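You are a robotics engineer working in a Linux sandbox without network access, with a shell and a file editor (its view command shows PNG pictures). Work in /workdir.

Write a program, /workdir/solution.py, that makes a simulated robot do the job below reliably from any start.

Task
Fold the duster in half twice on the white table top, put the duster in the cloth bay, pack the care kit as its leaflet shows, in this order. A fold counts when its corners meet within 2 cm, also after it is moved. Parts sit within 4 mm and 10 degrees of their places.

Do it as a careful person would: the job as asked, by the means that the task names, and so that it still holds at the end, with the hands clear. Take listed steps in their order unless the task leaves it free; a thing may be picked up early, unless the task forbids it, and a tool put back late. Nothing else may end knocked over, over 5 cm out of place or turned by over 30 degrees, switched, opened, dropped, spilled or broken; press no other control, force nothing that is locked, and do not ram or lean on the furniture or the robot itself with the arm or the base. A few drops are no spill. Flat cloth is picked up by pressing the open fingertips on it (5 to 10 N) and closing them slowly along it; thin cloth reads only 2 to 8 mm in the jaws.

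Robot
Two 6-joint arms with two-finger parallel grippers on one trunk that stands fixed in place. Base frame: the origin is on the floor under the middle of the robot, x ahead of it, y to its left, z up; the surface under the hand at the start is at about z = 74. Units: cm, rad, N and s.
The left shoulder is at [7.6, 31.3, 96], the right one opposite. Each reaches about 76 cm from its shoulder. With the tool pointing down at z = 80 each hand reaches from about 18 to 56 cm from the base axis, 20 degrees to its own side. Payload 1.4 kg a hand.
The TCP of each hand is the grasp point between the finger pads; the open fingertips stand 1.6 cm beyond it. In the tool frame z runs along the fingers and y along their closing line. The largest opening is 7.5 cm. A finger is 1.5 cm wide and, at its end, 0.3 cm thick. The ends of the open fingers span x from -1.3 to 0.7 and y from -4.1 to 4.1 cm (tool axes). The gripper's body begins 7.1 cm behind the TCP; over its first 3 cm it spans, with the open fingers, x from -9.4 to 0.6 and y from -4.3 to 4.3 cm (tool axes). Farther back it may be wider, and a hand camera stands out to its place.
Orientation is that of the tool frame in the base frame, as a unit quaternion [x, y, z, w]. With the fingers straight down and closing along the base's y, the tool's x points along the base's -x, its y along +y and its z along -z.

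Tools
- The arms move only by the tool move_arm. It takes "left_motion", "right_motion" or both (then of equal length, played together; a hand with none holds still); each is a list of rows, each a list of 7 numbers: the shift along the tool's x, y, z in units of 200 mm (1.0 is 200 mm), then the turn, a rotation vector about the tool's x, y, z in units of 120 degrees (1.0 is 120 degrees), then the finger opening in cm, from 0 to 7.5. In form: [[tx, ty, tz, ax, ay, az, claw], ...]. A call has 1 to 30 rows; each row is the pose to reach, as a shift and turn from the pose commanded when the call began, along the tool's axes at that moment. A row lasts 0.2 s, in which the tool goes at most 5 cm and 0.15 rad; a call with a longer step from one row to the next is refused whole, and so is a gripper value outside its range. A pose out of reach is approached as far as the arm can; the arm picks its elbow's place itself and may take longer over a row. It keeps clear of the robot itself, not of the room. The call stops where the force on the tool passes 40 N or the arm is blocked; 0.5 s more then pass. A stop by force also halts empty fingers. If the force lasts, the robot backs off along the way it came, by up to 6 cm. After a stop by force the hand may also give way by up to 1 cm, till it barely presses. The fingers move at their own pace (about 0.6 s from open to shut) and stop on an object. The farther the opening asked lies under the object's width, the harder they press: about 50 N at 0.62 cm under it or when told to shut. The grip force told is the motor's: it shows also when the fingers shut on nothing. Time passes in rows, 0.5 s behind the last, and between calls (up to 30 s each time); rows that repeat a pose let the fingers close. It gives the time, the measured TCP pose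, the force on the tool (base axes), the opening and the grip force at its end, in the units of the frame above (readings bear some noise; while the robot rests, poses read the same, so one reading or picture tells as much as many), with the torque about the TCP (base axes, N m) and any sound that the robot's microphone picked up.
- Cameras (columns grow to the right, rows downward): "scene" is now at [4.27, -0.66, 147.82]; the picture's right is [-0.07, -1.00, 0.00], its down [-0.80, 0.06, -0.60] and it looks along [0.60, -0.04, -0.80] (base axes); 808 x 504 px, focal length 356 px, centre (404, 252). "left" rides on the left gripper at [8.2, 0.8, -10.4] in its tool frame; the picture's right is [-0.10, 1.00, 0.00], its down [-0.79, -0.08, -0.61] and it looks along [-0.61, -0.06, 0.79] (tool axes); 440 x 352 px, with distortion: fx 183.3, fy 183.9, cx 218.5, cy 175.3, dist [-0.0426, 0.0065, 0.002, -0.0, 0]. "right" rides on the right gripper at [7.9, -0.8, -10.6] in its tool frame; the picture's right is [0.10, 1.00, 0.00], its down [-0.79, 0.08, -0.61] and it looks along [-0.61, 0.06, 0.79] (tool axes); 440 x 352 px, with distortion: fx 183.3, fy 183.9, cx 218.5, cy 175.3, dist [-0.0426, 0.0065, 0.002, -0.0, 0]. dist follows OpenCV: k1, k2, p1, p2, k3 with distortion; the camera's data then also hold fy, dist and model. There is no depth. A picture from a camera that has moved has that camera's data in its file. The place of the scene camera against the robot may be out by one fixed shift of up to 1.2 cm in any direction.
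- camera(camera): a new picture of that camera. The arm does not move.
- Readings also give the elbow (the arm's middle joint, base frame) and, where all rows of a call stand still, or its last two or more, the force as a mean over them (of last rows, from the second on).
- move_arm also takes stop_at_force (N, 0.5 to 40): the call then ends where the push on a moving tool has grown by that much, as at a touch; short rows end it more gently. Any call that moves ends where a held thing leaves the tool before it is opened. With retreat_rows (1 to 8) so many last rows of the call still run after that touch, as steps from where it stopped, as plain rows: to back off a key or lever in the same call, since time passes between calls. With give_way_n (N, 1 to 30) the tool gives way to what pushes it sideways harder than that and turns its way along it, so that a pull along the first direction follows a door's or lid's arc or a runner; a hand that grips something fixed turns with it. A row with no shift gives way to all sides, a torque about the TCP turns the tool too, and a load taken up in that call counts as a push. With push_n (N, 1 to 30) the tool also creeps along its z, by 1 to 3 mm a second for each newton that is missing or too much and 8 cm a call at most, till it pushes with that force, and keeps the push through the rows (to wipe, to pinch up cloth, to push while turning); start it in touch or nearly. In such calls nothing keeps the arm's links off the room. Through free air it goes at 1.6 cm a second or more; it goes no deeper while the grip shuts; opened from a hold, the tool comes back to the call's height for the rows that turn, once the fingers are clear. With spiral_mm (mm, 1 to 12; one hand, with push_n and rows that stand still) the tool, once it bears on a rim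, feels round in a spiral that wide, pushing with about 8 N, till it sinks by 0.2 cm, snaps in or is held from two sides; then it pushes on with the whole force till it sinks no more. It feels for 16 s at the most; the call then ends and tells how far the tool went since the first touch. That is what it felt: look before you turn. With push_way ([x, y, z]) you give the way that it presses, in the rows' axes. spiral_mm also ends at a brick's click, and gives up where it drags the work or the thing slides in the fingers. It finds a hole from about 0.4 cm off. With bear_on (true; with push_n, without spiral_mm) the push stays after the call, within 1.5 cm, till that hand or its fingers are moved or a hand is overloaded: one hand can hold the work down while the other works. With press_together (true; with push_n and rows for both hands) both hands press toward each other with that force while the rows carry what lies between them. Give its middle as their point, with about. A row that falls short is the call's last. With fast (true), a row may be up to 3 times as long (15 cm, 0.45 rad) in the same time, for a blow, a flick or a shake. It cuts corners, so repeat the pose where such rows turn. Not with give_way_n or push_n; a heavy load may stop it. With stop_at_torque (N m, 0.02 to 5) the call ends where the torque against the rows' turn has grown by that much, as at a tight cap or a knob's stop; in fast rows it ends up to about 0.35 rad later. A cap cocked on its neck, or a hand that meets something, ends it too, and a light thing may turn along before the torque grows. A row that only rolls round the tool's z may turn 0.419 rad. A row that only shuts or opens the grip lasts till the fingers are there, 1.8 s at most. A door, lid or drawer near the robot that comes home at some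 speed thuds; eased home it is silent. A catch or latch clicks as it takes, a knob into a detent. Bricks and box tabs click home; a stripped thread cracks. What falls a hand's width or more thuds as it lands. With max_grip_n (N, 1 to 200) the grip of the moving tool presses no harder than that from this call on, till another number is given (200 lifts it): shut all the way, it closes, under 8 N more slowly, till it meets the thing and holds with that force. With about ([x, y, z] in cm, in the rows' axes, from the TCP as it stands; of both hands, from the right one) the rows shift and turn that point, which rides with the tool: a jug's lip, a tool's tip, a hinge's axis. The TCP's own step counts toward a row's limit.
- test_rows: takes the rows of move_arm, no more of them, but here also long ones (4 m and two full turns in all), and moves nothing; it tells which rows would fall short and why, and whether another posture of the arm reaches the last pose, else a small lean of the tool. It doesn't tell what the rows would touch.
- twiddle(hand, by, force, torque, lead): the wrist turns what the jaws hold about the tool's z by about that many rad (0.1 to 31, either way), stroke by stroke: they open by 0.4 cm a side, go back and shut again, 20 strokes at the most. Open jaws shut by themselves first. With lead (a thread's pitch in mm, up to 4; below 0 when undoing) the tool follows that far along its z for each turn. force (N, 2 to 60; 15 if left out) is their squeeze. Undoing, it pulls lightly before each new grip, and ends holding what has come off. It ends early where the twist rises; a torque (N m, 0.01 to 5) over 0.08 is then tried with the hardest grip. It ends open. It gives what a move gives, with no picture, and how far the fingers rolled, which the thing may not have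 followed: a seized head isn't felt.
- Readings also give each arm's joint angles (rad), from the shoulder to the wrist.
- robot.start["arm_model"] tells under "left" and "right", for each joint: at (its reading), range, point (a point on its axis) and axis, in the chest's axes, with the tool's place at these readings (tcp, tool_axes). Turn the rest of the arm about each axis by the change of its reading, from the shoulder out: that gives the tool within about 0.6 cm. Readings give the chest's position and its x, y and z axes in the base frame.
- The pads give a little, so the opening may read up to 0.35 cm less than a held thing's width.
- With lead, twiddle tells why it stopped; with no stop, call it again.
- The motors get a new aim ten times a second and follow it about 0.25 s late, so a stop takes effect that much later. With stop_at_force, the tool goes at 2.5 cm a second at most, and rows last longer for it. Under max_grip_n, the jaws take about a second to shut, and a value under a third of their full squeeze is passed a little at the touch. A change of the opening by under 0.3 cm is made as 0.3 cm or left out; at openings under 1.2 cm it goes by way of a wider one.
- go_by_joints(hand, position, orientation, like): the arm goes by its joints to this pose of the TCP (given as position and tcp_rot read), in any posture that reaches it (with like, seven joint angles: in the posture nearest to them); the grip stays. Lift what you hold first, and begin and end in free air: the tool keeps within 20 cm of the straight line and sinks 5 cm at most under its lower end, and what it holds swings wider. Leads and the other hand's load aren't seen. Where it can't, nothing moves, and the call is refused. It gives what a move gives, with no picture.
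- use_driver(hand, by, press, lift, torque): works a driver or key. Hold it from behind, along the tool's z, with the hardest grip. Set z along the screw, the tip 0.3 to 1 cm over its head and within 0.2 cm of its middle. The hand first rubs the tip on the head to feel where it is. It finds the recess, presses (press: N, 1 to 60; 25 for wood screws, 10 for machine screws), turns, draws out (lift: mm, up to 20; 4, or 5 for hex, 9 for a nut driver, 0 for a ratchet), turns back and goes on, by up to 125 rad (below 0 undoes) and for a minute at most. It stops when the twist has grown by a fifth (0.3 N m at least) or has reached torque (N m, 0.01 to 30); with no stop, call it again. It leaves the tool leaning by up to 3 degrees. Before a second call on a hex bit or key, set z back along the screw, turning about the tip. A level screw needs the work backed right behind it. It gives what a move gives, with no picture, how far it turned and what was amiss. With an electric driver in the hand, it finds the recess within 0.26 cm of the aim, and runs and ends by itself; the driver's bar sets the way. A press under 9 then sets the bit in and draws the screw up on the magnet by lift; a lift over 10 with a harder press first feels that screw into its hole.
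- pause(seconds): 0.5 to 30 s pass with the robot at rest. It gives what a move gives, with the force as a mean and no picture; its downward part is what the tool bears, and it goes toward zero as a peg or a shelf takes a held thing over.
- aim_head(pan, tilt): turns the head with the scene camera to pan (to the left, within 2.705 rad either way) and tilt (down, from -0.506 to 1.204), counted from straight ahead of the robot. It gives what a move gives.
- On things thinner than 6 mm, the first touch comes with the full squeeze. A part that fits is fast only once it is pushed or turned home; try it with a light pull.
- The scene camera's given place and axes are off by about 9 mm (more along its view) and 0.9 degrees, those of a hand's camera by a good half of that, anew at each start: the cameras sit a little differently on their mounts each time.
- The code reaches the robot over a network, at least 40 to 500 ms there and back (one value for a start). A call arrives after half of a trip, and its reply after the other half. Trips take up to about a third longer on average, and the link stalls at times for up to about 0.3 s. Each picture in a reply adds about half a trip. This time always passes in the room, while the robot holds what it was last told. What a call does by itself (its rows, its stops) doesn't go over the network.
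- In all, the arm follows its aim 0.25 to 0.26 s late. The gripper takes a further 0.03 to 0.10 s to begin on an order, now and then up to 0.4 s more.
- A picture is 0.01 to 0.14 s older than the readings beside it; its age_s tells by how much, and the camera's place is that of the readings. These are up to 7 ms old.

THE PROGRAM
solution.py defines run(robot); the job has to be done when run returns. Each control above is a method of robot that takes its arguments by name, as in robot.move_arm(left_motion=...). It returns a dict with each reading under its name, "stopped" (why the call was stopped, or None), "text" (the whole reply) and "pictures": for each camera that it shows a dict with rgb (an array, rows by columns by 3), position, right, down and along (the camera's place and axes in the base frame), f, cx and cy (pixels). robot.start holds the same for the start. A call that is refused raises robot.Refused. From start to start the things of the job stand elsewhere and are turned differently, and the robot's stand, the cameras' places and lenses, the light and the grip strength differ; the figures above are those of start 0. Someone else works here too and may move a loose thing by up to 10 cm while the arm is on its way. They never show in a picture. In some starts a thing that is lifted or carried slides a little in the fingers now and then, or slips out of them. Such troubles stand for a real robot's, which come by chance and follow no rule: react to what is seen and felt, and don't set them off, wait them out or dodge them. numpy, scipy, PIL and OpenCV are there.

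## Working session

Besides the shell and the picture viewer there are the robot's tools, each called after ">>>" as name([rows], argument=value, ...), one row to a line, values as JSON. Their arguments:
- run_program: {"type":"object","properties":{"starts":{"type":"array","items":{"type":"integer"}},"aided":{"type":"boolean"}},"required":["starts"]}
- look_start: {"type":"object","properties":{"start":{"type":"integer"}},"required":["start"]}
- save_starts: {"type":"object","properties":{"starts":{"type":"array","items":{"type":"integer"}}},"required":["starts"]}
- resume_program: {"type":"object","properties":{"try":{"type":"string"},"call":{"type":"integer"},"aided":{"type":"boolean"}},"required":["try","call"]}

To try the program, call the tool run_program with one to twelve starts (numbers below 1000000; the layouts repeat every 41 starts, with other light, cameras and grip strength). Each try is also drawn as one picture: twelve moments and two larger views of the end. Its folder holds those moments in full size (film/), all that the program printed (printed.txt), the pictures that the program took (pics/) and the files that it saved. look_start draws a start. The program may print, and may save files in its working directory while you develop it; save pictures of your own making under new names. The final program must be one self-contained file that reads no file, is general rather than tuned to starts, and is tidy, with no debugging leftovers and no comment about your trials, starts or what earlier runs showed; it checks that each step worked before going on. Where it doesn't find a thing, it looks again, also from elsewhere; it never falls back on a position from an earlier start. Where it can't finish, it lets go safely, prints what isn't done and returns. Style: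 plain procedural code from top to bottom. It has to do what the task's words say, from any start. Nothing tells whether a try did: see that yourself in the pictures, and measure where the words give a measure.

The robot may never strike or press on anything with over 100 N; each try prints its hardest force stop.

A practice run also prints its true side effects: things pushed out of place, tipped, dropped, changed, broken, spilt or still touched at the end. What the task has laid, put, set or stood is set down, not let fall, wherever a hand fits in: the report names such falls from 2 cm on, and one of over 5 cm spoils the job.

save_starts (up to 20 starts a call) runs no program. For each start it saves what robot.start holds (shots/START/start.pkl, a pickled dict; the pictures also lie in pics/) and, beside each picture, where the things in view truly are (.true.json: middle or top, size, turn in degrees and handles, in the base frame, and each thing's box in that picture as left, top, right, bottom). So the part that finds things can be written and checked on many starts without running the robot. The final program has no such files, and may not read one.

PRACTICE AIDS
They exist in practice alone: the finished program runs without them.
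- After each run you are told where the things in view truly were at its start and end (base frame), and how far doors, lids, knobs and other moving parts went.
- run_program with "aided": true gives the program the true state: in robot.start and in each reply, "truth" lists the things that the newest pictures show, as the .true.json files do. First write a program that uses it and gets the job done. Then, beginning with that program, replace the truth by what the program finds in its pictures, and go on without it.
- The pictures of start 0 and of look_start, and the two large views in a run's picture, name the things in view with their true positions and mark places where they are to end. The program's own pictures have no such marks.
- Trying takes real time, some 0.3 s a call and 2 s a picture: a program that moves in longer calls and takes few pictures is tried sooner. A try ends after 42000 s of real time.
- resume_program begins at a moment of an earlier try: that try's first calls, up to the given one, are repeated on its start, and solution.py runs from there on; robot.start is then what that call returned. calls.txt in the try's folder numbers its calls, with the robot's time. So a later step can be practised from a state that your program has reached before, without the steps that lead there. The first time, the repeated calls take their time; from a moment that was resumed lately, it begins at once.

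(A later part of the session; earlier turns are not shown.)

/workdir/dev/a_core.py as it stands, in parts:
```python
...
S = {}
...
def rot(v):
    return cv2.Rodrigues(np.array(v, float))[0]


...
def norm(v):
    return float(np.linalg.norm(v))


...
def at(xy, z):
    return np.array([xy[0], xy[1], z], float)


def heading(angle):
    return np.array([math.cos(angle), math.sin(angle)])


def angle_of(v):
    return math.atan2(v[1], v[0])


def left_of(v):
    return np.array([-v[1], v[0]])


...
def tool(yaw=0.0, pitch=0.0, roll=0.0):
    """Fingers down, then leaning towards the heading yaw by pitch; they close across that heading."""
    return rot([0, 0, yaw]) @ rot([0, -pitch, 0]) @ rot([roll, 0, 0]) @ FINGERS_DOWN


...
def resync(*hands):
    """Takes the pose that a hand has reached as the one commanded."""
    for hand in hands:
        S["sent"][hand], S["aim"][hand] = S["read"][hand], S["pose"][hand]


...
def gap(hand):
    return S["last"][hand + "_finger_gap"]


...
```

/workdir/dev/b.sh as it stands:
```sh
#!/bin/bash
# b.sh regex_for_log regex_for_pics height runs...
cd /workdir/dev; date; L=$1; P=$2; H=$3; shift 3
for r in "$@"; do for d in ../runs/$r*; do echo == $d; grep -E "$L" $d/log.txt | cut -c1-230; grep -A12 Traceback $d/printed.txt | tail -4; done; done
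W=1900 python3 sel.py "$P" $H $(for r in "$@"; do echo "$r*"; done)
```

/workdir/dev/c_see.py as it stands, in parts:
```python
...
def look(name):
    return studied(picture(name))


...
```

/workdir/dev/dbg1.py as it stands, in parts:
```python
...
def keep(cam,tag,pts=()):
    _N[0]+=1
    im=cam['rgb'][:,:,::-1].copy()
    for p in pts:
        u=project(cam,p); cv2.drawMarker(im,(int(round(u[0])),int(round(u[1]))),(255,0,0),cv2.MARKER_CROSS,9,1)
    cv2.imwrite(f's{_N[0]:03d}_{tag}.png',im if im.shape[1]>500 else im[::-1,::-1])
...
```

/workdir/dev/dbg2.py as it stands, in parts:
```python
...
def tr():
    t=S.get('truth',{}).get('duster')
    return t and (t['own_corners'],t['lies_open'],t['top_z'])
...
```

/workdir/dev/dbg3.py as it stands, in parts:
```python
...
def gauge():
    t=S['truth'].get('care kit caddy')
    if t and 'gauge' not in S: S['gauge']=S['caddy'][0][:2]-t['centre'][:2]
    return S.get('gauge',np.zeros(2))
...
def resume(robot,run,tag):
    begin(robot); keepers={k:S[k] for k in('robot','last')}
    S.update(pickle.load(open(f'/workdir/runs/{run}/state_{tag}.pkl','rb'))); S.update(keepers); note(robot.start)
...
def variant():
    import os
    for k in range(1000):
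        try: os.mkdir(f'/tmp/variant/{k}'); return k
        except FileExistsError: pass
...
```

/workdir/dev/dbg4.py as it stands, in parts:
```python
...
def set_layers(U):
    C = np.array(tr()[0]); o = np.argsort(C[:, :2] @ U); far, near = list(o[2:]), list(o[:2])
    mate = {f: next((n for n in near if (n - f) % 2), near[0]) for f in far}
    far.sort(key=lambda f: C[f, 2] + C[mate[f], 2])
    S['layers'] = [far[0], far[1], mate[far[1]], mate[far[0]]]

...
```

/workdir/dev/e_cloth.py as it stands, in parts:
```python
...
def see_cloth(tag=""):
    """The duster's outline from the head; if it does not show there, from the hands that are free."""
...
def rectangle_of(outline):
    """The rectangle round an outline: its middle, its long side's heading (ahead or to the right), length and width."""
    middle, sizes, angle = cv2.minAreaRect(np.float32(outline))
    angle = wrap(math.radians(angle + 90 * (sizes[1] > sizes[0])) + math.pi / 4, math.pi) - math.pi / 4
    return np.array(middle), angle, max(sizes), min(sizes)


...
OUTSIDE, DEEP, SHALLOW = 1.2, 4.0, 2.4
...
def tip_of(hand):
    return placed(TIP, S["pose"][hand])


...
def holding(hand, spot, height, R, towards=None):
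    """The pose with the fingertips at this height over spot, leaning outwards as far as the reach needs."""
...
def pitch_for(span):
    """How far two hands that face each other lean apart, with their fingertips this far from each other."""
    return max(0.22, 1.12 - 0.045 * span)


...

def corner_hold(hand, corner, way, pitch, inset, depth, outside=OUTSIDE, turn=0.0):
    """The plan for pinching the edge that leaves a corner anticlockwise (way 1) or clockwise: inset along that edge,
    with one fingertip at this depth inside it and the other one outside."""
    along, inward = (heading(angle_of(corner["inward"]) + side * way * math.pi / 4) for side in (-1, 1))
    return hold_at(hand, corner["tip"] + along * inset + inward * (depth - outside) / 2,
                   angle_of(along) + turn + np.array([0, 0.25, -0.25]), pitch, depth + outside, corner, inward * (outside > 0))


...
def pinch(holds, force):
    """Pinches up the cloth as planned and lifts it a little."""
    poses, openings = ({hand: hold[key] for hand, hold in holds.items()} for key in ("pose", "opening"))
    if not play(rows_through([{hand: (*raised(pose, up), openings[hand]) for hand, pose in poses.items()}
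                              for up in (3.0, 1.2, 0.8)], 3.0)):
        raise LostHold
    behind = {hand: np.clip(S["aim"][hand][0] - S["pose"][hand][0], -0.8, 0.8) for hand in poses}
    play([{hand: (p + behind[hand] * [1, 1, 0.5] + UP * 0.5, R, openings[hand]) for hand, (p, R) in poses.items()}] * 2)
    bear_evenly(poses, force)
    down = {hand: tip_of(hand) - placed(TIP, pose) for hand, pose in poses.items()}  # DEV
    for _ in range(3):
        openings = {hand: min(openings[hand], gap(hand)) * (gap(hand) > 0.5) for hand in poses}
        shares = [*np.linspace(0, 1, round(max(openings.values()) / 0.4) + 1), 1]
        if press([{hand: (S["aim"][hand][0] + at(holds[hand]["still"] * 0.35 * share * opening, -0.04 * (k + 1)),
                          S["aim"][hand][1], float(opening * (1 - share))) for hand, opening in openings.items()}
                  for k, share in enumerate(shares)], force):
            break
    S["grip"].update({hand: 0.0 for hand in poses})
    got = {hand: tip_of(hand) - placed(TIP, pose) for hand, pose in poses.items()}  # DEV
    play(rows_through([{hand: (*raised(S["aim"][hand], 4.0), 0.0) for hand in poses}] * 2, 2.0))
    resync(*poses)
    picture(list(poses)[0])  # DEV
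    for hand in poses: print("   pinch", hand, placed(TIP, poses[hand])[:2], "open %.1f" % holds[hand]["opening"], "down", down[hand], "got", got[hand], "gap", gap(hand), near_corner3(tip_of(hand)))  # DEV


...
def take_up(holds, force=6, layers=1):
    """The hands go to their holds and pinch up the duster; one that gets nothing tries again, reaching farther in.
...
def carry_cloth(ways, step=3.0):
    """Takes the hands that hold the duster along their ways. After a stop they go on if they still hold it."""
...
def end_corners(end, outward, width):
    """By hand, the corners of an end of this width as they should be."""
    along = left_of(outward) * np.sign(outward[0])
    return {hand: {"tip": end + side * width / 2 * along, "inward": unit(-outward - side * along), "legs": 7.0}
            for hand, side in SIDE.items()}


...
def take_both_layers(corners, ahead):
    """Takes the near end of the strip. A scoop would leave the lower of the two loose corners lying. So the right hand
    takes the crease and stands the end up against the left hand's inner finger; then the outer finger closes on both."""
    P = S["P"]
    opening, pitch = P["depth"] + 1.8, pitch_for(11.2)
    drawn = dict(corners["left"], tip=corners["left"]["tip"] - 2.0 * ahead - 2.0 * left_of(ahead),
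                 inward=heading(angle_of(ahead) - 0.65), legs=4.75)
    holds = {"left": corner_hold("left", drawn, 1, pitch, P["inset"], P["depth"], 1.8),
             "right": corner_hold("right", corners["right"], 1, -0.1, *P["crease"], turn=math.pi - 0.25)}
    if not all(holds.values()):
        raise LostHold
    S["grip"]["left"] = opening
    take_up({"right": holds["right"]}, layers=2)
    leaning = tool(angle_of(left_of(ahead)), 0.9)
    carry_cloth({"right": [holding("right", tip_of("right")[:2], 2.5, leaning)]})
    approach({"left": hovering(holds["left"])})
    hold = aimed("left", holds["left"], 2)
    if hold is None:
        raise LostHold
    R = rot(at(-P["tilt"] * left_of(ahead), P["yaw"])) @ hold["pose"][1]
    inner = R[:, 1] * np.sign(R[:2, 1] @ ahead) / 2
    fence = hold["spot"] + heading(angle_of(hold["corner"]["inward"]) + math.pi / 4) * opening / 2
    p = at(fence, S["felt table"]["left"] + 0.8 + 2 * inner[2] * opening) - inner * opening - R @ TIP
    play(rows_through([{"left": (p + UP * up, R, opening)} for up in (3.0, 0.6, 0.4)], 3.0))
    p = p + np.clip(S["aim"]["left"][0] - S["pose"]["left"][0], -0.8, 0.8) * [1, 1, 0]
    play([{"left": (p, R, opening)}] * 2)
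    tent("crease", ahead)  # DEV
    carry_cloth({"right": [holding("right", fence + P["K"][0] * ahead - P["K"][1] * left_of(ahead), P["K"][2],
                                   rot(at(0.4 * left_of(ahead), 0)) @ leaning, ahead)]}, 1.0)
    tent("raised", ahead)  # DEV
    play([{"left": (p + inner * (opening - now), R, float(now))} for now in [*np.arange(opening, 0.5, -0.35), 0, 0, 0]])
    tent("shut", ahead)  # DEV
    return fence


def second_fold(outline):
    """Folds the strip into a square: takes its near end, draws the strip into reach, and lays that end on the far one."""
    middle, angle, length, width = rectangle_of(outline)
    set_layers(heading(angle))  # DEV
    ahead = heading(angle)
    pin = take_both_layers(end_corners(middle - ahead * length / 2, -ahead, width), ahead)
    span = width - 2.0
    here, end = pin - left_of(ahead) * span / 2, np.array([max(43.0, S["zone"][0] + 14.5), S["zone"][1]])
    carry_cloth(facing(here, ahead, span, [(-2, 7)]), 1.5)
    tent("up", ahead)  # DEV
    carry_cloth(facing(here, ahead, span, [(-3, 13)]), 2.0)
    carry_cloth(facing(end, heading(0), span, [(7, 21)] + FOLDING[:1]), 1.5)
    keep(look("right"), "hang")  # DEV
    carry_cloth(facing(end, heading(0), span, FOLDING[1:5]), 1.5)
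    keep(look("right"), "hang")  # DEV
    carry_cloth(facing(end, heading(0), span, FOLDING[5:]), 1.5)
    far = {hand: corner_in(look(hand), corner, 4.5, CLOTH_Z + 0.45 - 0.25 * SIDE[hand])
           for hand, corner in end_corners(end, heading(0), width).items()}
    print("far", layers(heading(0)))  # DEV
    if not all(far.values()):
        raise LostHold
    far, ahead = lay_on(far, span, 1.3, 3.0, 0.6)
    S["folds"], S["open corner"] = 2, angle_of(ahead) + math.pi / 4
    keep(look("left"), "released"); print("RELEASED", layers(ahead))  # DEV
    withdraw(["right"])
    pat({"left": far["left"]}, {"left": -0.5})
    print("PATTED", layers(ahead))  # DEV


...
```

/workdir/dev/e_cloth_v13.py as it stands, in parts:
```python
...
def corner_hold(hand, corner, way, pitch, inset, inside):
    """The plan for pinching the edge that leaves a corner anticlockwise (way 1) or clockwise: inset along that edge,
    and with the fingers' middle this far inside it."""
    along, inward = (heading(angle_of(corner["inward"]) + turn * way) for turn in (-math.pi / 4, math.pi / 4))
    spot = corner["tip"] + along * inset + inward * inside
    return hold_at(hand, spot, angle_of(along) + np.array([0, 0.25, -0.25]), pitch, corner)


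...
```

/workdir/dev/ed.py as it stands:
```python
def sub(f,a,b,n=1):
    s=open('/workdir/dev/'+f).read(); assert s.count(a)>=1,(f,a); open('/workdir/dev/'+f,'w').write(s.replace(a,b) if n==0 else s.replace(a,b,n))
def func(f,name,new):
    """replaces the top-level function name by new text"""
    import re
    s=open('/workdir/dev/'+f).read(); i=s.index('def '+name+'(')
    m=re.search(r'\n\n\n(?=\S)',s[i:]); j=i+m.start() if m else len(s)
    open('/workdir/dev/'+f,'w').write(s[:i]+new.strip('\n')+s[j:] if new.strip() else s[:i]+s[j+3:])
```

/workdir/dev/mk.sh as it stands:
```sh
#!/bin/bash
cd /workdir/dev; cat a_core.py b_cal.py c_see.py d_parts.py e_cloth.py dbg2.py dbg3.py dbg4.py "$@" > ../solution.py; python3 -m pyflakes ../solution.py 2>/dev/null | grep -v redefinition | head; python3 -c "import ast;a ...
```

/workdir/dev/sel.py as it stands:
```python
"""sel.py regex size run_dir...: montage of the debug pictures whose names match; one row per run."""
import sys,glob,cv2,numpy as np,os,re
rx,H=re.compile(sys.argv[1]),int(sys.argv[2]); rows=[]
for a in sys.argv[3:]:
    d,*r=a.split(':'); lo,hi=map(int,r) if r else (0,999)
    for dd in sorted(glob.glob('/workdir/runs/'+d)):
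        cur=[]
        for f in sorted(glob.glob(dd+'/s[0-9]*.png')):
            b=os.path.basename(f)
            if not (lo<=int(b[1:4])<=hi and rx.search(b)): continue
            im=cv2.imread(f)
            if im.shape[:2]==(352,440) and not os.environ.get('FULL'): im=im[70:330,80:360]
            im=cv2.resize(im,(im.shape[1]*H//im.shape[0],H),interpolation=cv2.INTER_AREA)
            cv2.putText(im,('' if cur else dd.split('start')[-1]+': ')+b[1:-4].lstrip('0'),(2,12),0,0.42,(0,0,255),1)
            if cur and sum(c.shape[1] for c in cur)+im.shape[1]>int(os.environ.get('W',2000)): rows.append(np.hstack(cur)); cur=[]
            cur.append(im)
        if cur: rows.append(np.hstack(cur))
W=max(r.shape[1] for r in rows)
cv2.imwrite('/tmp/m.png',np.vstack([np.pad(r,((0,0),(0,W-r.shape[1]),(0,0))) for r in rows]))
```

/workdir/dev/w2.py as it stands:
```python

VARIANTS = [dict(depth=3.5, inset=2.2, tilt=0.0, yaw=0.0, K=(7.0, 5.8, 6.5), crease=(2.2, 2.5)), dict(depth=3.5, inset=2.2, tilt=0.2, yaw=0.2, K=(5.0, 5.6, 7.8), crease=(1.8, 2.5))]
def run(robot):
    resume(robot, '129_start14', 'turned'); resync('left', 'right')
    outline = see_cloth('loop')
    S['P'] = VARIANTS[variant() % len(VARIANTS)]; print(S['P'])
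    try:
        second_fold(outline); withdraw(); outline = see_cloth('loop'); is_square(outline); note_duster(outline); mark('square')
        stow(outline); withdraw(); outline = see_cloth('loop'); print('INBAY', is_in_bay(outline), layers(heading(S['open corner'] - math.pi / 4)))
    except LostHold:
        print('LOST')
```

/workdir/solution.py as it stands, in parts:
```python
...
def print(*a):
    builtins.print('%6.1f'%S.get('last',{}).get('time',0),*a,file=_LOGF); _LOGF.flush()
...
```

View /tmp/m.png

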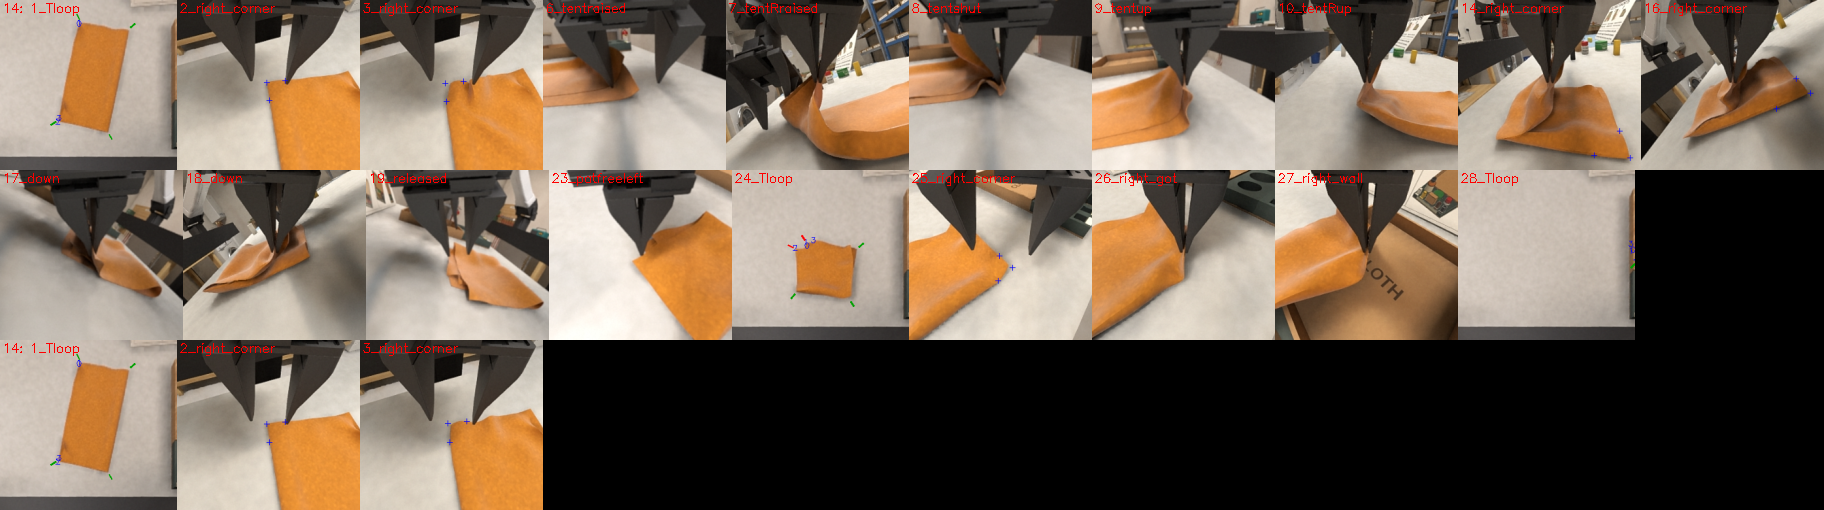

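```bash
cd /workdir/dev; ls ../runs/120_*/ | head -30; python3 - <<'EOF'
import re,glob
s=open(glob.glob('/workdir/runs/122_*/solution.py')[0]).read() if glob.glob('/workdir/runs/122_*/solution.py') else open('e_cloth_v11.py').read()
for n in ('bear_evenly','pinch'):
    for m in re.finditer(r'^def %s\(.*?(?=^def )'%n,s,re.S|re.M): print(m.group(0))
EOF
cat n11.py | head -50; grep -E "bear|shut" ../runs/122_*/log.txt ../runs/149*/log.txt | cut -d: -f2
```

```text
calls.txt
film
film.png
log.txt
pics
printed.txt
s001_Tloop.png
s002_right_corner.png
s003_right_got.png
s004_right_a4.png
s005_right_down.png
s006_right_released.png
s007_right_s1.png
s008_right_s2.png
s009_right_s3.png
s010_right_side.png
s011_Tend.png
solution.py
def bear_evenly(poses, opening, force):
    """Presses the open fingertips down at these poses and rolls the hands till both tips bear alike."""
    shifts = {hand: -give_of(hand, pose) for hand, pose in poses.items()}
    turns = {hand: at(0.025 * left_of(heading(bearing(hand, p))), 0) for hand, (p, R) in poses.items()}
    gains, levers = {hand: 0.02 for hand in poses}, {hand: 0.0 for hand in poses}
    for rows in (7, 3, 3, 3, 3, 3):
        press([{hand: (S["aim"][hand][0] + at(shifts[hand] * share, -0.04 * (k + 1)),
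                       rot(turns[hand] * share) @ S["aim"][hand][1], opening) for hand in poses}
               for k, share in enumerate(np.linspace(0, 1, rows) if rows > 3 else np.ones(rows))], force)
        bearing_well = []
        for hand, pose in poses.items():
            axis = unit(np.cross(pose[1][:, 1], UP))
            twist, load = axis @ S["last"][hand + "_wrist_torque"], S["last"][hand + "_ft_force"][2]
            lever = np.clip(100 * twist / max(load, 3.0) / (opening / 2), -1, 1)
            gains[hand] *= 0.55 if lever * levers[hand] < -0.1 else 1.0
            shifts[hand], turns[hand] = 0.5 * (placed(TIP, pose) - tip_of(hand))[:2], gains[hand] * lever * axis
            levers[hand] = lever
            bearing_well.append(abs(lever) < 0.45 and load > 0.7 * force)
            print("   bear", hand, "%.2f" % lever, load, -2 * shifts[hand])  # DEV
        if all(bearing_well):
            break
    for hand, pose in poses.items():
        S["felt table"][hand] = TABLE_Z + np.clip((tip_of(hand) - placed(TIP, pose))[2] - 0.1, -0.7, 0.7)



def pinch(holds, opening, force):
    """Pinches up the cloth as planned and lifts it a little."""
    poses = {hand: hold["pose"] for hand, hold in holds.items()}
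    if not play(rows_through([{hand: (*raised(pose, up), opening) for hand, pose in poses.items()} for up in (3.0, 1.2, 0.8)], 3.0)):
        raise LostHold
    behind = {hand: np.clip(S["aim"][hand][0] - S["pose"][hand][0], -0.8, 0.8) for hand in poses}
    play([{hand: (p + behind[hand] * [1, 1, 0.5] + UP * 0.5, R, opening) for hand, (p, R) in poses.items()}] * 2)
    bear_evenly(poses, opening, force)
    shut = S.get("shut", {"left": 0, "right": 0})
    down = {hand: tip_of(hand) - placed(TIP, pose) for hand, pose in poses.items()}  # DEV
    for _ in range(3):
        opening = min(opening, max(map(gap, poses)))
        openings = [opening] + list(np.arange(opening - 0.4, 0.5, -0.4))
        rows = [closing(hand, holds[hand]["inward"], openings + [shut[hand]] * 2) for hand in poses]
        if press([dict(zip(poses, frame)) for frame in zip(*rows)], force):
            break
    S["grip"].update({hand: shut[hand] for hand in poses})
    print("   shut", [(gap(hand), S["last"][hand + "_gripper_force"]) for hand in poses])  # DEV
    got = {hand: tip_of(hand) - placed(TIP, pose) for hand, pose in poses.items()}  # DEV
    play(rows_through([{hand: (*raised(S["aim"][hand], 4.0), shut[hand]) for hand in poses}] * 2, 2.0))
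    resync(*poses)
    for hand in poses: print("   pinch", hand, placed(TIP, poses[hand])[:2], "down", down[hand], "got", got[hand], "gap", gap(hand), S["last"][hand + "_gripper_force"], near_corner(tip_of(hand)[:2]))  # DEV




def sweep(hand, a, b, R, opening, height):
    S['grip'][hand] = opening
    go_over(hand, holding(hand, a, 5.0, R))
    travel({hand: [holding(hand, a, height + 0.3, R)] * 3}, 1.5)
    lag = np.clip(S['aim'][hand][0][2] - S['pose'][hand][0][2], -1, 1)
    for k in (1, 2, 3):
        travel({hand: [holding(hand, a + (b - a) * k / 3, height + lag, R)]}, 1.0)
        watch('right', 's%d' % k); state('S%d' % k); print('   skim', uvz(tip_of(hand)), S['last'][hand + '_ft_force'])
    travel({hand: [raised(S['aim'][hand], 4.0)]}, 2.0)

def run(robot):
    global DEPTH
    v = variant() % 4; print('variant', v)
    resume(robot, '082_start7', 'half34'); S['share'] = 0
    outline = see_cloth('loop'); note_duster(outline)
    middle, angle, length, width = rectangle_of(outline)
    U = heading(angle); V = left_of(U); O = middle - V * width / 2
    S['frame'] = (O, U); set_layers(U); print(O, U)
    K = {'tip': O - U * length / 2, 'inward': unit(U + V)}
    inset, high, tilts, DEPTH, who = [(2.0, 7, (0, 0, 0, 0.1, 0.3), 2.4, 'right'), (2.0, 7, (0, 0, 0, 0.1, 0.3), 2.4, 'left'),
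                                      (1.6, 6, (0, 0, 0, 0.1, 0.3), 2.4, 'right'), (1.6, 6, (0, 0, 0, 0.1, 0.3), 2.4, 'left')][v]
    hold = corner_hold('right', K, -1, 0.15, inset, False)
    hold = take_up({'right': hold}, DEPTH + OUTSIDE, layers=2)['right']
    watch('right', 'got')
    U = unit(truly(0) - truly(3)); V = left_of(U); O = truly(0) - 14.4 * U - 14.4 * V; S['frame'] = (O, U); state('GOT')
    def pose(u, v_, z, trail, yaw=0.0):
        return holding('right', O + U * u + V * v_, z, rot([0, 0, yaw]) @ rot(at(V * trail, 0)) @ tool(angle_of(V), 0.15))
    carry_cloth({'right': [pose(u, inset, z, t) for (u, z), t in zip([(-9, 0.75 * high), (-3, high), (3, high), (8, 0.75 * high), (12, 2.6)], tilts)]}, 1.2)
    watch('right', 'a4'); state('A4')
    O = truly(0) - 14.4 * U - 14.4 * V; S['frame'] = (O, U)
    carry_cloth({'right': [pose(13.8, inset, 1.1, 0.55 if who == 'right' else 0.8)] * 2}, 1.2)
    watch('right', 'down'); state('DOWN')
    if who == 'left':
        sweep('left', O - 2 * U + 9.5 * V, O + 11.5 * U + 13 * V, tool(angle_of(U) + 0.3, 0.6), 0.0, 1.3)
        travel({'left': [holding('left', O + 10 * V, 9, tool(angle_of(U) + 0.3, 0.6))]}); park('left')
    slip_off(U, 'right')
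    if who == 'right':
        watch('right', 'released'); state('REL')
        sweep('right', O - 1.5 * U + 8 * V, O + 15 * U + 8 * V, tool(angle_of(-U), -0.2), OPEN, 1.3)
    end_view('side')
    withdraw(); top('end')
 494.1    bear right 0.69 7.9 [-0.39 -0.87]
 495.3    bear right 0.77 7.8 [-0.38 -0.87]
 496.5    bear right 0.87 7.5 [-0.37 -0.84]
 497.7    bear right 0.65 7.6 [-0.38 -0.81]
 498.9    bear right 0.43 9.9 [-0.34 -0.78]
 503.1    shut [(0.17, 52.6)]
 448.9    bear right -1.00 7.5 [-0.05 -0.28]
 450.0    bear right -0.78 6.7 [-0.04 -0.24]
 451.2    bear right -1.00 9.0 [ 0.06 -0.23]
 452.4    bear right 0.47 6.9 [ 0.06 -0.18]
 453.6    bear right 0.46 7.5 [ 0.02 -0.15]
 454.8    bear right -0.37 8.2 [ 0.03 -0.15]
 464.6    bear right -0.96 5.9 [-0.18 -0.01]
 465.8    bear right -0.96 8.4 [ 0.05 -0.02]
 467.0    bear right 0.97 7.2 [ 0.05 -0.01]
 468.2    bear right 0.28 8.2 [ 0.04 -0.01]
 498.8 TENT shut top/bottom [[0.1, -0.1, 4.2], [-0.2, -3.5, 1.5]] tipz 0.69 K [6.8 5.4 6.4] F 0.3 0.18 0.22 far [54.5  3.  74.2]
 560.1    bear right 1.00 10.0 [-0.22  0.05]
 561.3    bear right 0.95 9.1 [-0.13  0.11]
 562.5    bear right -0.73 10.8 [-0.12  0.1 ]
 563.7    bear right -0.23 10.3 [-0.12  0.1 ]
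```

```bash
cd /workdir/dev; sed -i 's/holds\[hand\]\["still"\] \* 0.35 \* share/holds[hand]["still"] * S.get("share", 0.35) * share/' e_cloth.py; cat > w3.py <<'EOF'

VARIANTS = [(0.1, 0.4, 4.0, 1.2, 0.5), (0.1, 0.9, 4.0, 1.2, 0.5), (0.1, 0.5, 5.4, -0.4, 0), (0.1, 0.5, 2.6, 1.2, 0.5), (-0.15, 0.1, 4.0, 1.2, 0.5), (0.1, 0.5, 5.4, 1.2, 0.5)]
def run(robot):
    resume(robot, '129_start14', 'turned'); resync('left', 'right')
    outline = see_cloth('loop')
    pitch, inset, depth, outside, S['share'] = v = VARIANTS[variant() % len(VARIANTS)]; print('depth', v)
    middle, angle, length, width = rectangle_of(outline)
    ahead = heading(angle); set_layers(ahead)
    corners = end_corners(middle - ahead * length / 2, -ahead, width)
    def diff(tag):
        keep(look('right'), 'diff' + tag)
        C = np.array(tr()[0])[S['layers']] + at(gauge(), 0); t = tip_of('right')
        print('DIFF', tag, 'top %.1f bottom %.1f' % (norm(C[2] - t), norm(C[3] - t)), (C[2] - C[3]).round(1), C[2:, 2] - 74, gap('right'))
    try:
        take_up({'right': corner_hold('right', corners['right'], -1, pitch, inset, depth, outside)}, layers=2)
        diff('got'); here = tip_of('right')[:2]
        carry_cloth({'right': [holding('right', here + 7 * ahead + 4.5 * left_of(ahead), 7.5, rot(at(0.4 * left_of(ahead), 0)) @ tool(angle + math.pi / 2, 0.7))]}, 1.0)
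        diff('tent')
        carry_cloth({'right': [holding('right', here + 9 * ahead + 4.5 * left_of(ahead), 11, rot(at(0.4 * left_of(ahead), 0)) @ tool(angle + math.pi / 2, 0.7))]}, 1.0)
        diff('high')
    except LostHold:
        print('LOST')
EOF
./mk.sh w3.py; rm -rf /tmp/variant; mkdir -p /tmp/variant
```

```text
(no output)
```

>>> resume_program(try="129_start14", call=285, aided=true)

```text
start 14: the program ran to its end; ended at 461 s after 22 calls; force stops 0; side effects: ck cloth is still touched; picture: runs/151_start14/film.png
truly, at the start (base frame, cm): duster middle [35.6, 2.2, 76.0], its own corners [[30.9, 1.5, 74.1], [37.1, -7.0, 74.1], [29.6, -0.6, 76.0], [33.2, 14.6, 74.1]], 22% lying open; white table top top [51.0, -2.0, 74.0], turned -90.0 degrees; cloth bay top [44.5, -34.5, 74.4], turned -90.0 degrees; worktop oil bottle middle [31.4, 37.7, 79.6], turned 133.0 degrees; green beeswax tin middle [48.7, 27.4, 76.3], turned -168.0 degrees; touch up pot middle [45.0, 39.6, 76.9], turned 2.0 degrees; cork block middle [34.3, 27.7, 77.7], turned 118.0 degrees; brown filler stick middle [22.6, 14.2, 77.0], turned 57.0 degrees; white filler stick middle [23.5, 41.7, 77.0], turned 75.0 degrees; black filler stick middle [34.0, 18.7, 77.0], turned 141.0 degrees; yellow filler stick middle [56.1, 31.6, 77.0], turned -2.0 degrees; care kit caddy middle [38.1, -34.5, 75.7], turned -90.0 degrees
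truly, at the end (base frame, cm): duster middle [43.3, -0.9, 77.6], its own corners [[55.2, 1.1, 74.3], [55.5, 1.3, 74.2], [32.7, 1.8, 80.6], [36.7, 4.5, 79.2]], 31% lying open; white table top top [51.0, -2.0, 74.0], turned -90.0 degrees; cloth bay top [44.5, -34.5, 74.4], turned -90.0 degrees; worktop oil bottle middle [31.4, 37.7, 79.6], turned 133.0 degrees; green beeswax tin middle [53.8, 44.8, 76.3], turned -147.0 degrees; touch up pot middle [45.0, 39.6, 76.9], turned 2.0 degrees; cork block middle [42.3, 49.0, 77.7], turned 118.0 degrees; brown filler stick middle [32.4, 47.2, 77.0], turned 122.0 degrees; white filler stick middle [23.5, 41.7, 77.0], turned 75.0 degrees; black filler stick middle [38.5, 30.8, 77.0], turned -178.0 degrees; yellow filler stick middle [56.1, 31.6, 77.0], turned -2.0 degrees; care kit caddy middle [38.1, -34.5, 75.7], turned -90.0 degrees; folded shorts middle [36.0, 78.8, 76.4], turned -89.0 degrees; folded shorts middle [35.4, 77.9, 74.8], turned -91.0 degrees; care kit leaflet middle [71.8, -32.3, 87.3], turned -86.0 degrees
```

>>> resume_program(try="129_start14", call=285, aided=true)

```text
start 14: the program ran to its end; ended at 459 s after 20 calls; force stops 0; side effects: ck cloth is still touched; picture: runs/152_start14/film.png
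truly, at the start (base frame, cm): duster middle [35.6, 2.2, 76.0], its own corners [[30.9, 1.5, 74.1], [37.1, -7.0, 74.1], [29.6, -0.6, 76.0], [33.2, 14.6, 74.1]], 22% lying open; white table top top [51.0, -2.0, 74.0], turned -90.0 degrees; cloth bay top [44.5, -34.5, 74.4], turned -90.0 degrees; worktop oil bottle middle [31.4, 37.7, 79.6], turned 133.0 degrees; green beeswax tin middle [48.7, 27.4, 76.3], turned -168.0 degrees; touch up pot middle [45.0, 39.6, 76.9], turned 2.0 degrees; cork block middle [34.3, 27.7, 77.7], turned 118.0 degrees; brown filler stick middle [22.6, 14.2, 77.0], turned 57.0 degrees; white filler stick middle [23.5, 41.7, 77.0], turned 75.0 degrees; black filler stick middle [34.0, 18.7, 77.0], turned 141.0 degrees; yellow filler stick middle [56.1, 31.6, 77.0], turned -2.0 degrees; care kit caddy middle [38.1, -34.5, 75.7], turned -90.0 degrees
truly, at the end (base frame, cm): duster middle [43.7, -1.4, 77.8], its own corners [[55.4, 1.9, 74.4], [55.9, 2.0, 74.3], [33.7, -0.1, 80.2], [34.8, 1.6, 80.2]], 32% lying open; white table top top [51.0, -2.0, 74.0], turned -90.0 degrees; cloth bay top [44.5, -34.5, 74.4], turned -90.0 degrees; worktop oil bottle middle [31.4, 37.7, 79.6], turned 133.0 degrees; green beeswax tin middle [53.8, 44.8, 76.3], turned -147.0 degrees; touch up pot middle [45.0, 39.6, 76.9], turned 2.0 degrees; cork block middle [42.3, 49.0, 77.7], turned 118.0 degrees; brown filler stick middle [32.4, 47.2, 77.0], turned 122.0 degrees; white filler stick middle [23.5, 41.7, 77.0], turned 75.0 degrees; black filler stick middle [38.5, 30.8, 77.0], turned -178.0 degrees; yellow filler stick middle [56.1, 31.6, 77.0], turned -2.0 degrees; care kit caddy middle [38.1, -34.5, 75.7], turned -90.0 degrees; folded shorts middle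 [36.0, 78.8, 76.4], turned -89.0 degrees; folded shorts middle [35.4, 77.9, 74.8], turned -91.0 degrees; care kit leaflet middle [71.8, -32.3, 87.3], turned -86.0 degrees
```

>>> resume_program(try="129_start14", call=285, aided=true)

```text
start 14: the program ran to its end; ended at 468 s after 19 calls; force stops 0; side effects: ck cloth is still touched; picture: runs/153_start14/film.png
truly, at the start (base frame, cm): duster middle [35.6, 2.2, 76.0], its own corners [[30.9, 1.5, 74.1], [37.1, -7.0, 74.1], [29.6, -0.6, 76.0], [33.2, 14.6, 74.1]], 22% lying open; white table top top [51.0, -2.0, 74.0], turned -90.0 degrees; cloth bay top [44.5, -34.5, 74.4], turned -90.0 degrees; worktop oil bottle middle [31.4, 37.7, 79.6], turned 133.0 degrees; green beeswax tin middle [48.7, 27.4, 76.3], turned -168.0 degrees; touch up pot middle [45.0, 39.6, 76.9], turned 2.0 degrees; cork block middle [34.3, 27.7, 77.7], turned 118.0 degrees; brown filler stick middle [22.6, 14.2, 77.0], turned 57.0 degrees; white filler stick middle [23.5, 41.7, 77.0], turned 75.0 degrees; black filler stick middle [34.0, 18.7, 77.0], turned 141.0 degrees; yellow filler stick middle [56.1, 31.6, 77.0], turned -2.0 degrees; care kit caddy middle [38.1, -34.5, 75.7], turned -90.0 degrees
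truly, at the end (base frame, cm): duster middle [42.4, -1.8, 78.0], its own corners [[54.1, 1.4, 74.4], [54.5, 1.5, 74.3], [34.4, -1.7, 77.7], [34.7, -0.7, 78.3]], 31% lying open; white table top top [51.0, -2.0, 74.0], turned -90.0 degrees; cloth bay top [44.5, -34.5, 74.4], turned -90.0 degrees; worktop oil bottle middle [31.4, 37.7, 79.6], turned 133.0 degrees; green beeswax tin middle [53.8, 44.8, 76.3], turned -147.0 degrees; touch up pot middle [45.0, 39.6, 76.9], turned 2.0 degrees; cork block middle [42.3, 49.0, 77.7], turned 118.0 degrees; brown filler stick middle [32.4, 47.2, 77.0], turned 122.0 degrees; white filler stick middle [23.5, 41.7, 77.0], turned 75.0 degrees; black filler stick middle [38.5, 30.8, 77.0], turned -178.0 degrees; yellow filler stick middle [56.1, 31.6, 77.0], turned -2.0 degrees; care kit caddy middle [38.1, -34.5, 75.7], turned -90.0 degrees; folded shorts middle [36.0, 78.8, 76.4], turned -89.0 degrees; folded shorts middle [35.4, 77.9, 74.8], turned -91.0 degrees; care kit leaflet middle [71.8, -32.3, 87.3], turned -86.0 degrees
```

>>> resume_program(try="129_start14", call=285, aided=true)

```text
start 14: the program ran to its end; ended at 460 s after 22 calls; force stops 0; side effects: ck cloth is still touched; picture: runs/154_start14/film.png
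truly, at the start (base frame, cm): duster middle [35.6, 2.2, 76.0], its own corners [[30.9, 1.5, 74.1], [37.1, -7.0, 74.1], [29.6, -0.6, 76.0], [33.2, 14.6, 74.1]], 22% lying open; white table top top [51.0, -2.0, 74.0], turned -90.0 degrees; cloth bay top [44.5, -34.5, 74.4], turned -90.0 degrees; worktop oil bottle middle [31.4, 37.7, 79.6], turned 133.0 degrees; green beeswax tin middle [48.7, 27.4, 76.3], turned -168.0 degrees; touch up pot middle [45.0, 39.6, 76.9], turned 2.0 degrees; cork block middle [34.3, 27.7, 77.7], turned 118.0 degrees; brown filler stick middle [22.6, 14.2, 77.0], turned 57.0 degrees; white filler stick middle [23.5, 41.7, 77.0], turned 75.0 degrees; black filler stick middle [34.0, 18.7, 77.0], turned 141.0 degrees; yellow filler stick middle [56.1, 31.6, 77.0], turned -2.0 degrees; care kit caddy middle [38.1, -34.5, 75.7], turned -90.0 degrees
truly, at the end (base frame, cm): duster middle [43.0, -1.3, 77.5], its own corners [[55.1, 1.6, 74.4], [55.5, 1.7, 74.2], [38.5, 5.8, 76.3], [37.5, 3.2, 80.7]], 33% lying open; white table top top [51.0, -2.0, 74.0], turned -90.0 degrees; cloth bay top [44.5, -34.5, 74.4], turned -90.0 degrees; worktop oil bottle middle [31.4, 37.7, 79.6], turned 133.0 degrees; green beeswax tin middle [53.8, 44.8, 76.3], turned -147.0 degrees; touch up pot middle [45.0, 39.6, 76.9], turned 2.0 degrees; cork block middle [42.3, 49.0, 77.7], turned 118.0 degrees; brown filler stick middle [32.4, 47.2, 77.0], turned 122.0 degrees; white filler stick middle [23.5, 41.7, 77.0], turned 75.0 degrees; black filler stick middle [38.5, 30.8, 77.0], turned -178.0 degrees; yellow filler stick middle [56.1, 31.6, 77.0], turned -2.0 degrees; care kit caddy middle [38.1, -34.5, 75.7], turned -90.0 degrees; folded shorts middle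 [36.0, 78.8, 76.4], turned -89.0 degrees; folded shorts middle [35.4, 77.9, 74.8], turned -91.0 degrees; care kit leaflet middle [71.8, -32.3, 87.3], turned -86.0 degrees
```

>>> resume_program(try="129_start14", call=285, aided=true)

```text
start 14: the program ran to its end; ended at 462 s after 25 calls; force stops 0; side effects: ck cloth is still touched; picture: runs/155_start14/film.png
truly, at the start (base frame, cm): duster middle [35.6, 2.2, 76.0], its own corners [[30.9, 1.5, 74.1], [37.1, -7.0, 74.1], [29.6, -0.6, 76.0], [33.2, 14.6, 74.1]], 22% lying open; white table top top [51.0, -2.0, 74.0], turned -90.0 degrees; cloth bay top [44.5, -34.5, 74.4], turned -90.0 degrees; worktop oil bottle middle [31.4, 37.7, 79.6], turned 133.0 degrees; green beeswax tin middle [48.7, 27.4, 76.3], turned -168.0 degrees; touch up pot middle [45.0, 39.6, 76.9], turned 2.0 degrees; cork block middle [34.3, 27.7, 77.7], turned 118.0 degrees; brown filler stick middle [22.6, 14.2, 77.0], turned 57.0 degrees; white filler stick middle [23.5, 41.7, 77.0], turned 75.0 degrees; black filler stick middle [34.0, 18.7, 77.0], turned 141.0 degrees; yellow filler stick middle [56.1, 31.6, 77.0], turned -2.0 degrees; care kit caddy middle [38.1, -34.5, 75.7], turned -90.0 degrees
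truly, at the end (base frame, cm): duster middle [43.6, -1.7, 77.8], its own corners [[55.1, 1.9, 74.4], [55.5, 2.0, 74.3], [33.8, 1.0, 78.6], [35.3, 1.1, 80.2]], 31% lying open; white table top top [51.0, -2.0, 74.0], turned -90.0 degrees; cloth bay top [44.5, -34.5, 74.4], turned -90.0 degrees; worktop oil bottle middle [31.4, 37.7, 79.6], turned 133.0 degrees; green beeswax tin middle [53.8, 44.8, 76.3], turned -147.0 degrees; touch up pot middle [45.0, 39.6, 76.9], turned 2.0 degrees; cork block middle [42.3, 49.0, 77.7], turned 118.0 degrees; brown filler stick middle [32.4, 47.2, 77.0], turned 122.0 degrees; white filler stick middle [23.5, 41.7, 77.0], turned 75.0 degrees; black filler stick middle [38.5, 30.8, 77.0], turned -178.0 degrees; yellow filler stick middle [56.1, 31.6, 77.0], turned -2.0 degrees; care kit caddy middle [38.1, -34.5, 75.7], turned -90.0 degrees; folded shorts middle [36.0, 78.8, 76.4], turned -89.0 degrees; folded shorts middle [35.4, 77.9, 74.8], turned -91.0 degrees; care kit leaflet middle [71.8, -32.3, 87.3], turned -86.0 degrees
```

>>> resume_program(try="129_start14", call=285, aided=true)

```text
start 14: the program ran to its end; ended at 459 s after 20 calls; force stops 0; side effects: ck cloth is still touched; picture: runs/156_start14/film.png
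truly, at the start (base frame, cm): duster middle [35.6, 2.2, 76.0], its own corners [[30.9, 1.5, 74.1], [37.1, -7.0, 74.1], [29.6, -0.6, 76.0], [33.2, 14.6, 74.1]], 22% lying open; white table top top [51.0, -2.0, 74.0], turned -90.0 degrees; cloth bay top [44.5, -34.5, 74.4], turned -90.0 degrees; worktop oil bottle middle [31.4, 37.7, 79.6], turned 133.0 degrees; green beeswax tin middle [48.7, 27.4, 76.3], turned -168.0 degrees; touch up pot middle [45.0, 39.6, 76.9], turned 2.0 degrees; cork block middle [34.3, 27.7, 77.7], turned 118.0 degrees; brown filler stick middle [22.6, 14.2, 77.0], turned 57.0 degrees; white filler stick middle [23.5, 41.7, 77.0], turned 75.0 degrees; black filler stick middle [34.0, 18.7, 77.0], turned 141.0 degrees; yellow filler stick middle [56.1, 31.6, 77.0], turned -2.0 degrees; care kit caddy middle [38.1, -34.5, 75.7], turned -90.0 degrees
truly, at the end (base frame, cm): duster middle [44.7, -1.9, 78.0], its own corners [[55.5, 1.7, 74.4], [55.9, 1.8, 74.3], [35.2, -2.2, 79.3], [42.3, 2.3, 78.8]], 31% lying open; white table top top [51.0, -2.0, 74.0], turned -90.0 degrees; cloth bay top [44.5, -34.5, 74.4], turned -90.0 degrees; worktop oil bottle middle [31.4, 37.7, 79.6], turned 133.0 degrees; green beeswax tin middle [53.8, 44.8, 76.3], turned -147.0 degrees; touch up pot middle [45.0, 39.6, 76.9], turned 2.0 degrees; cork block middle [42.3, 49.0, 77.7], turned 118.0 degrees; brown filler stick middle [32.4, 47.2, 77.0], turned 122.0 degrees; white filler stick middle [23.5, 41.7, 77.0], turned 75.0 degrees; black filler stick middle [38.5, 30.8, 77.0], turned -178.0 degrees; yellow filler stick middle [56.1, 31.6, 77.0], turned -2.0 degrees; care kit caddy middle [38.1, -34.5, 75.7], turned -90.0 degrees; folded shorts middle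 [36.0, 78.8, 76.4], turned -89.0 degrees; folded shorts middle [35.4, 77.9, 74.8], turned -91.0 degrees; care kit leaflet middle [71.8, -32.3, 87.3], turned -86.0 degrees
```

```bash
cd /workdir/dev; ./b.sh 'depth|pinch|DIFF|LOST|PLAY' 'diff' 250 151 152 153 154 155 156
```

```text
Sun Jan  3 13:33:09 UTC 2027
== ../runs/151_start14
 434.4 depth (0.1, 0.4, 4.0, 1.2, 0.5)
 456.4    pinch right [27.22 -5.05] open 5.2 down [-0.15 -0.33 -0.33] got [ 1.72 -0.45 -0.31] gap 0.18 (3, [-1.3, 12.9, -1.9])
 456.4 DIFF got top 13.1 bottom 14.0 [ 0.8 -0.8  0. ] [0.3 0.3] 0.18
 459.4 DIFF tent top 10.1 bottom 10.5 [ 2.9  1.  -1.6] [3.6 5.2] 0.18
 461.1 DIFF high top 10.2 bottom 9.2 [ 3.9  3.  -1.3] [5.3 6.6] 0.18
== ../runs/152_start14
 434.4 depth (0.1, 0.9, 4.0, 1.2, 0.5)
 453.8    pinch right [27.23 -4.56] open 5.2 down [-0.07 -0.29 -0.31] got [ 1.65 -0.67 -0.26] gap 0.18 (3, [-1.1, 12.8, -1.5])
 453.8 DIFF got top 12.9 bottom 13.3 [ 0.9 -0.3 -0.1] [0.7 0.8] 0.18
 456.7 DIFF tent top 10.6 bottom 11.2 [ 0.7 -0.3 -0.8] [7.7 8.5] 0.18
 458.5 DIFF high top 7.9 bottom 7.6 [1.  1.8 0. ] [6.3 6.3] 0.18
== ../runs/153_start14
 434.4 depth (0.1, 0.5, 5.4, -0.4, 0)
 463.0    pinch right [28.61 -5.39] open 5.0 down [-0.13 -0.44 -0.31] got [-0.07 -0.2  -0.31] gap 0.26 (3, [-1.2, 13.9, -2.1])
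 463.0 DIFF got top 14.0 bottom 14.4 [ 1.  -0.2  0.1] [0.2 0.1] 0.26
 465.9 DIFF tent top 8.4 bottom 8.8 [0.4 0.8 0.8] [1.4 0.6] 0.26
 467.6 DIFF high top 7.7 bottom 8.0 [0.3 1.  0.6] [4.3 3.7] 0.26
== ../runs/154_start14
 434.4 depth (0.1, 0.5, 2.6, 1.2, 0.5)
 455.4    pinch right [26.46 -4.69] open 3.8 down [-0.15 -0.28 -0.31] got [ 1.08 -0.2  -0.26] gap 0.18 (3, [-0.6, 10.5, -2.1])
 455.4 DIFF got top 10.8 bottom 13.5 [ 0.3 -2.8 -0.4] [0.2 0.6] 0.18
 458.3 DIFF tent top 7.8 bottom 12.9 [ 2.5 -4.4  0.6] [5.4 4.8] 0.18
 460.1 DIFF high top 7.6 bottom 12.2 [-1.4 -2.8  4.1] [7.  2.9] 0.18
== ../runs/155_start14
 434.4 depth (-0.15, 0.1, 4.0, 1.2, 0.5)
 457.0    pinch right [26.95 -5.34] open 5.2 down [ 0.03 -0.13 -0.2 ] got [ 1.43 -0.81 -0.13] gap 0.18 (3, [-1.0, 13.6, -1.2])
 457.0 DIFF got top 13.7 bottom 14.2 [ 0.8 -0.4 -0.2] [0.7 0.9] 0.18
 459.9 DIFF tent top 8.3 bottom 9.9 [ 1.5 -0.5  1.2] [4.2 3. ] 0.18
 461.6 DIFF high top 7.6 bottom 9.1 [1.5 0.2 1.6] [6.2 4.6] 0.18
== ../runs/156_start14
 434.4 depth (0.1, 0.5, 5.4, 1.2, 0.5)
 454.6    pinch right [27.93 -5.01] open 6.6 down [-0.06 -0.41 -0.31] got [ 2.31 -0.75 -0.3 ] gap 0.18 (3, [-2.3, 12.7, -1.6])
 454.6 DIFF got top 13.0 bottom 13.8 [ 0.9 -0.7 -0.2] [0.5 0.7] 0.18
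 457.5 DIFF tent top 9.0 bottom 8.7 [ 7.9  2.6 -1.1] [1.6 2.7] 0.18
 459.2 DIFF high top 9.0 bottom 7.7 [ 7.   4.8 -0.6] [4.8 5.4] 0.18
```

View /tmp/m.png

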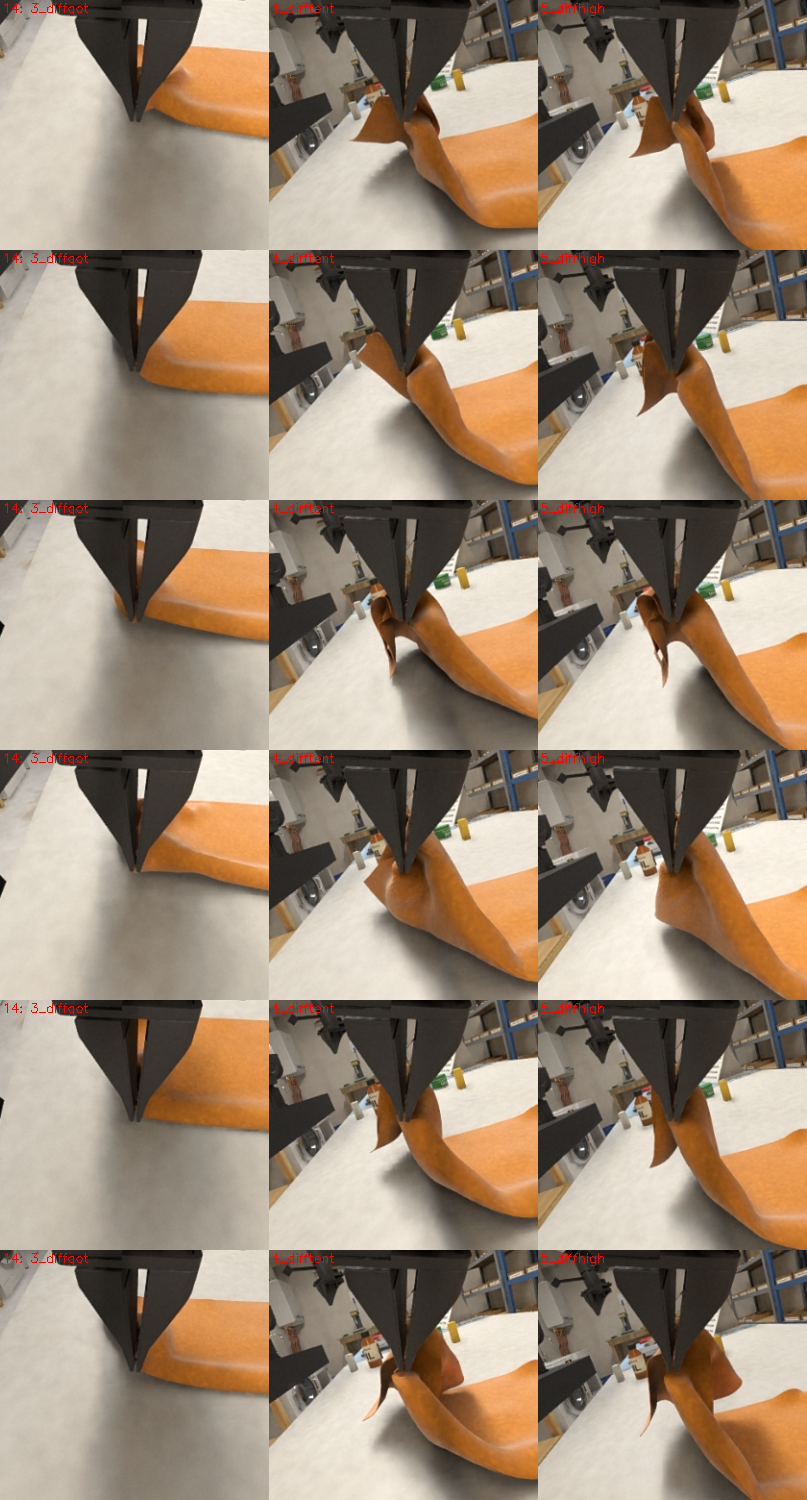

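```bash
cd /workdir/dev; cat > /tmp/e.py <<'EOF'
from ed import *
sub('e_cloth.py','inset, depth, outside=OUTSIDE, turn=0.0):','inset, depth, outside=OUTSIDE):')
sub('e_cloth.py','angle_of(along) + turn + np.array','angle_of(along) + np.array')
sub('e_cloth.py','1, -0.1, *P["crease"], turn=math.pi - 0.25)','-1, 0.1, *P["crease"])')
sub('e_cloth.py','''    leaning = tool(angle_of(left_of(ahead)), 0.9)
    carry_cloth({"right": [holding("right", tip_of("right")[:2], 2.5, leaning)]})
''','''    carry_cloth({"right": [holding("right", tip_of("right")[:2], 1.3, tool(angle_of(left_of(ahead)), 0.35))]})
''')
sub('e_cloth.py','@ leaning, ahead)','@ tool(angle_of(left_of(ahead)), 0.85), ahead)')
sub('e_cloth.py','P["depth"] + 1.8, pitch_for(11.2)','P["depth"] + 1.8, 0.68')
sub('e_cloth.py','- 2.0 * ahead - 2.0 * left_of(ahead)','- 1.5 * ahead - 1.0 * left_of(ahead)')
sub('e_cloth.py','S.get("share", 0.35)','S.get("share", 0.45)')
sub('e_cloth.py','span = width - 2.0','span = width - 1.3')
s=open('w2.py').read().split('\n')
s[1]="VARIANTS = [dict(depth=3.5, inset=2.2, tilt=0.1, yaw=0.0, K=(6.3, 5.8, 6.8), crease=(0.9, 4.2, 1.2)), dict(depth=3.5, inset=2.2, tilt=0.1, yaw=0.0, K=(6.8, 5.8, 6.8), crease=(0.7, 5.3, -0.2))]"
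open('w2.py','w').write('\n'.join(s))
EOF
PYTHONPATH=. python3 /tmp/e.py; ./mk.sh w2.py; rm -rf /tmp/variant; mkdir -p /tmp/variant
```

```text
(no output)
```

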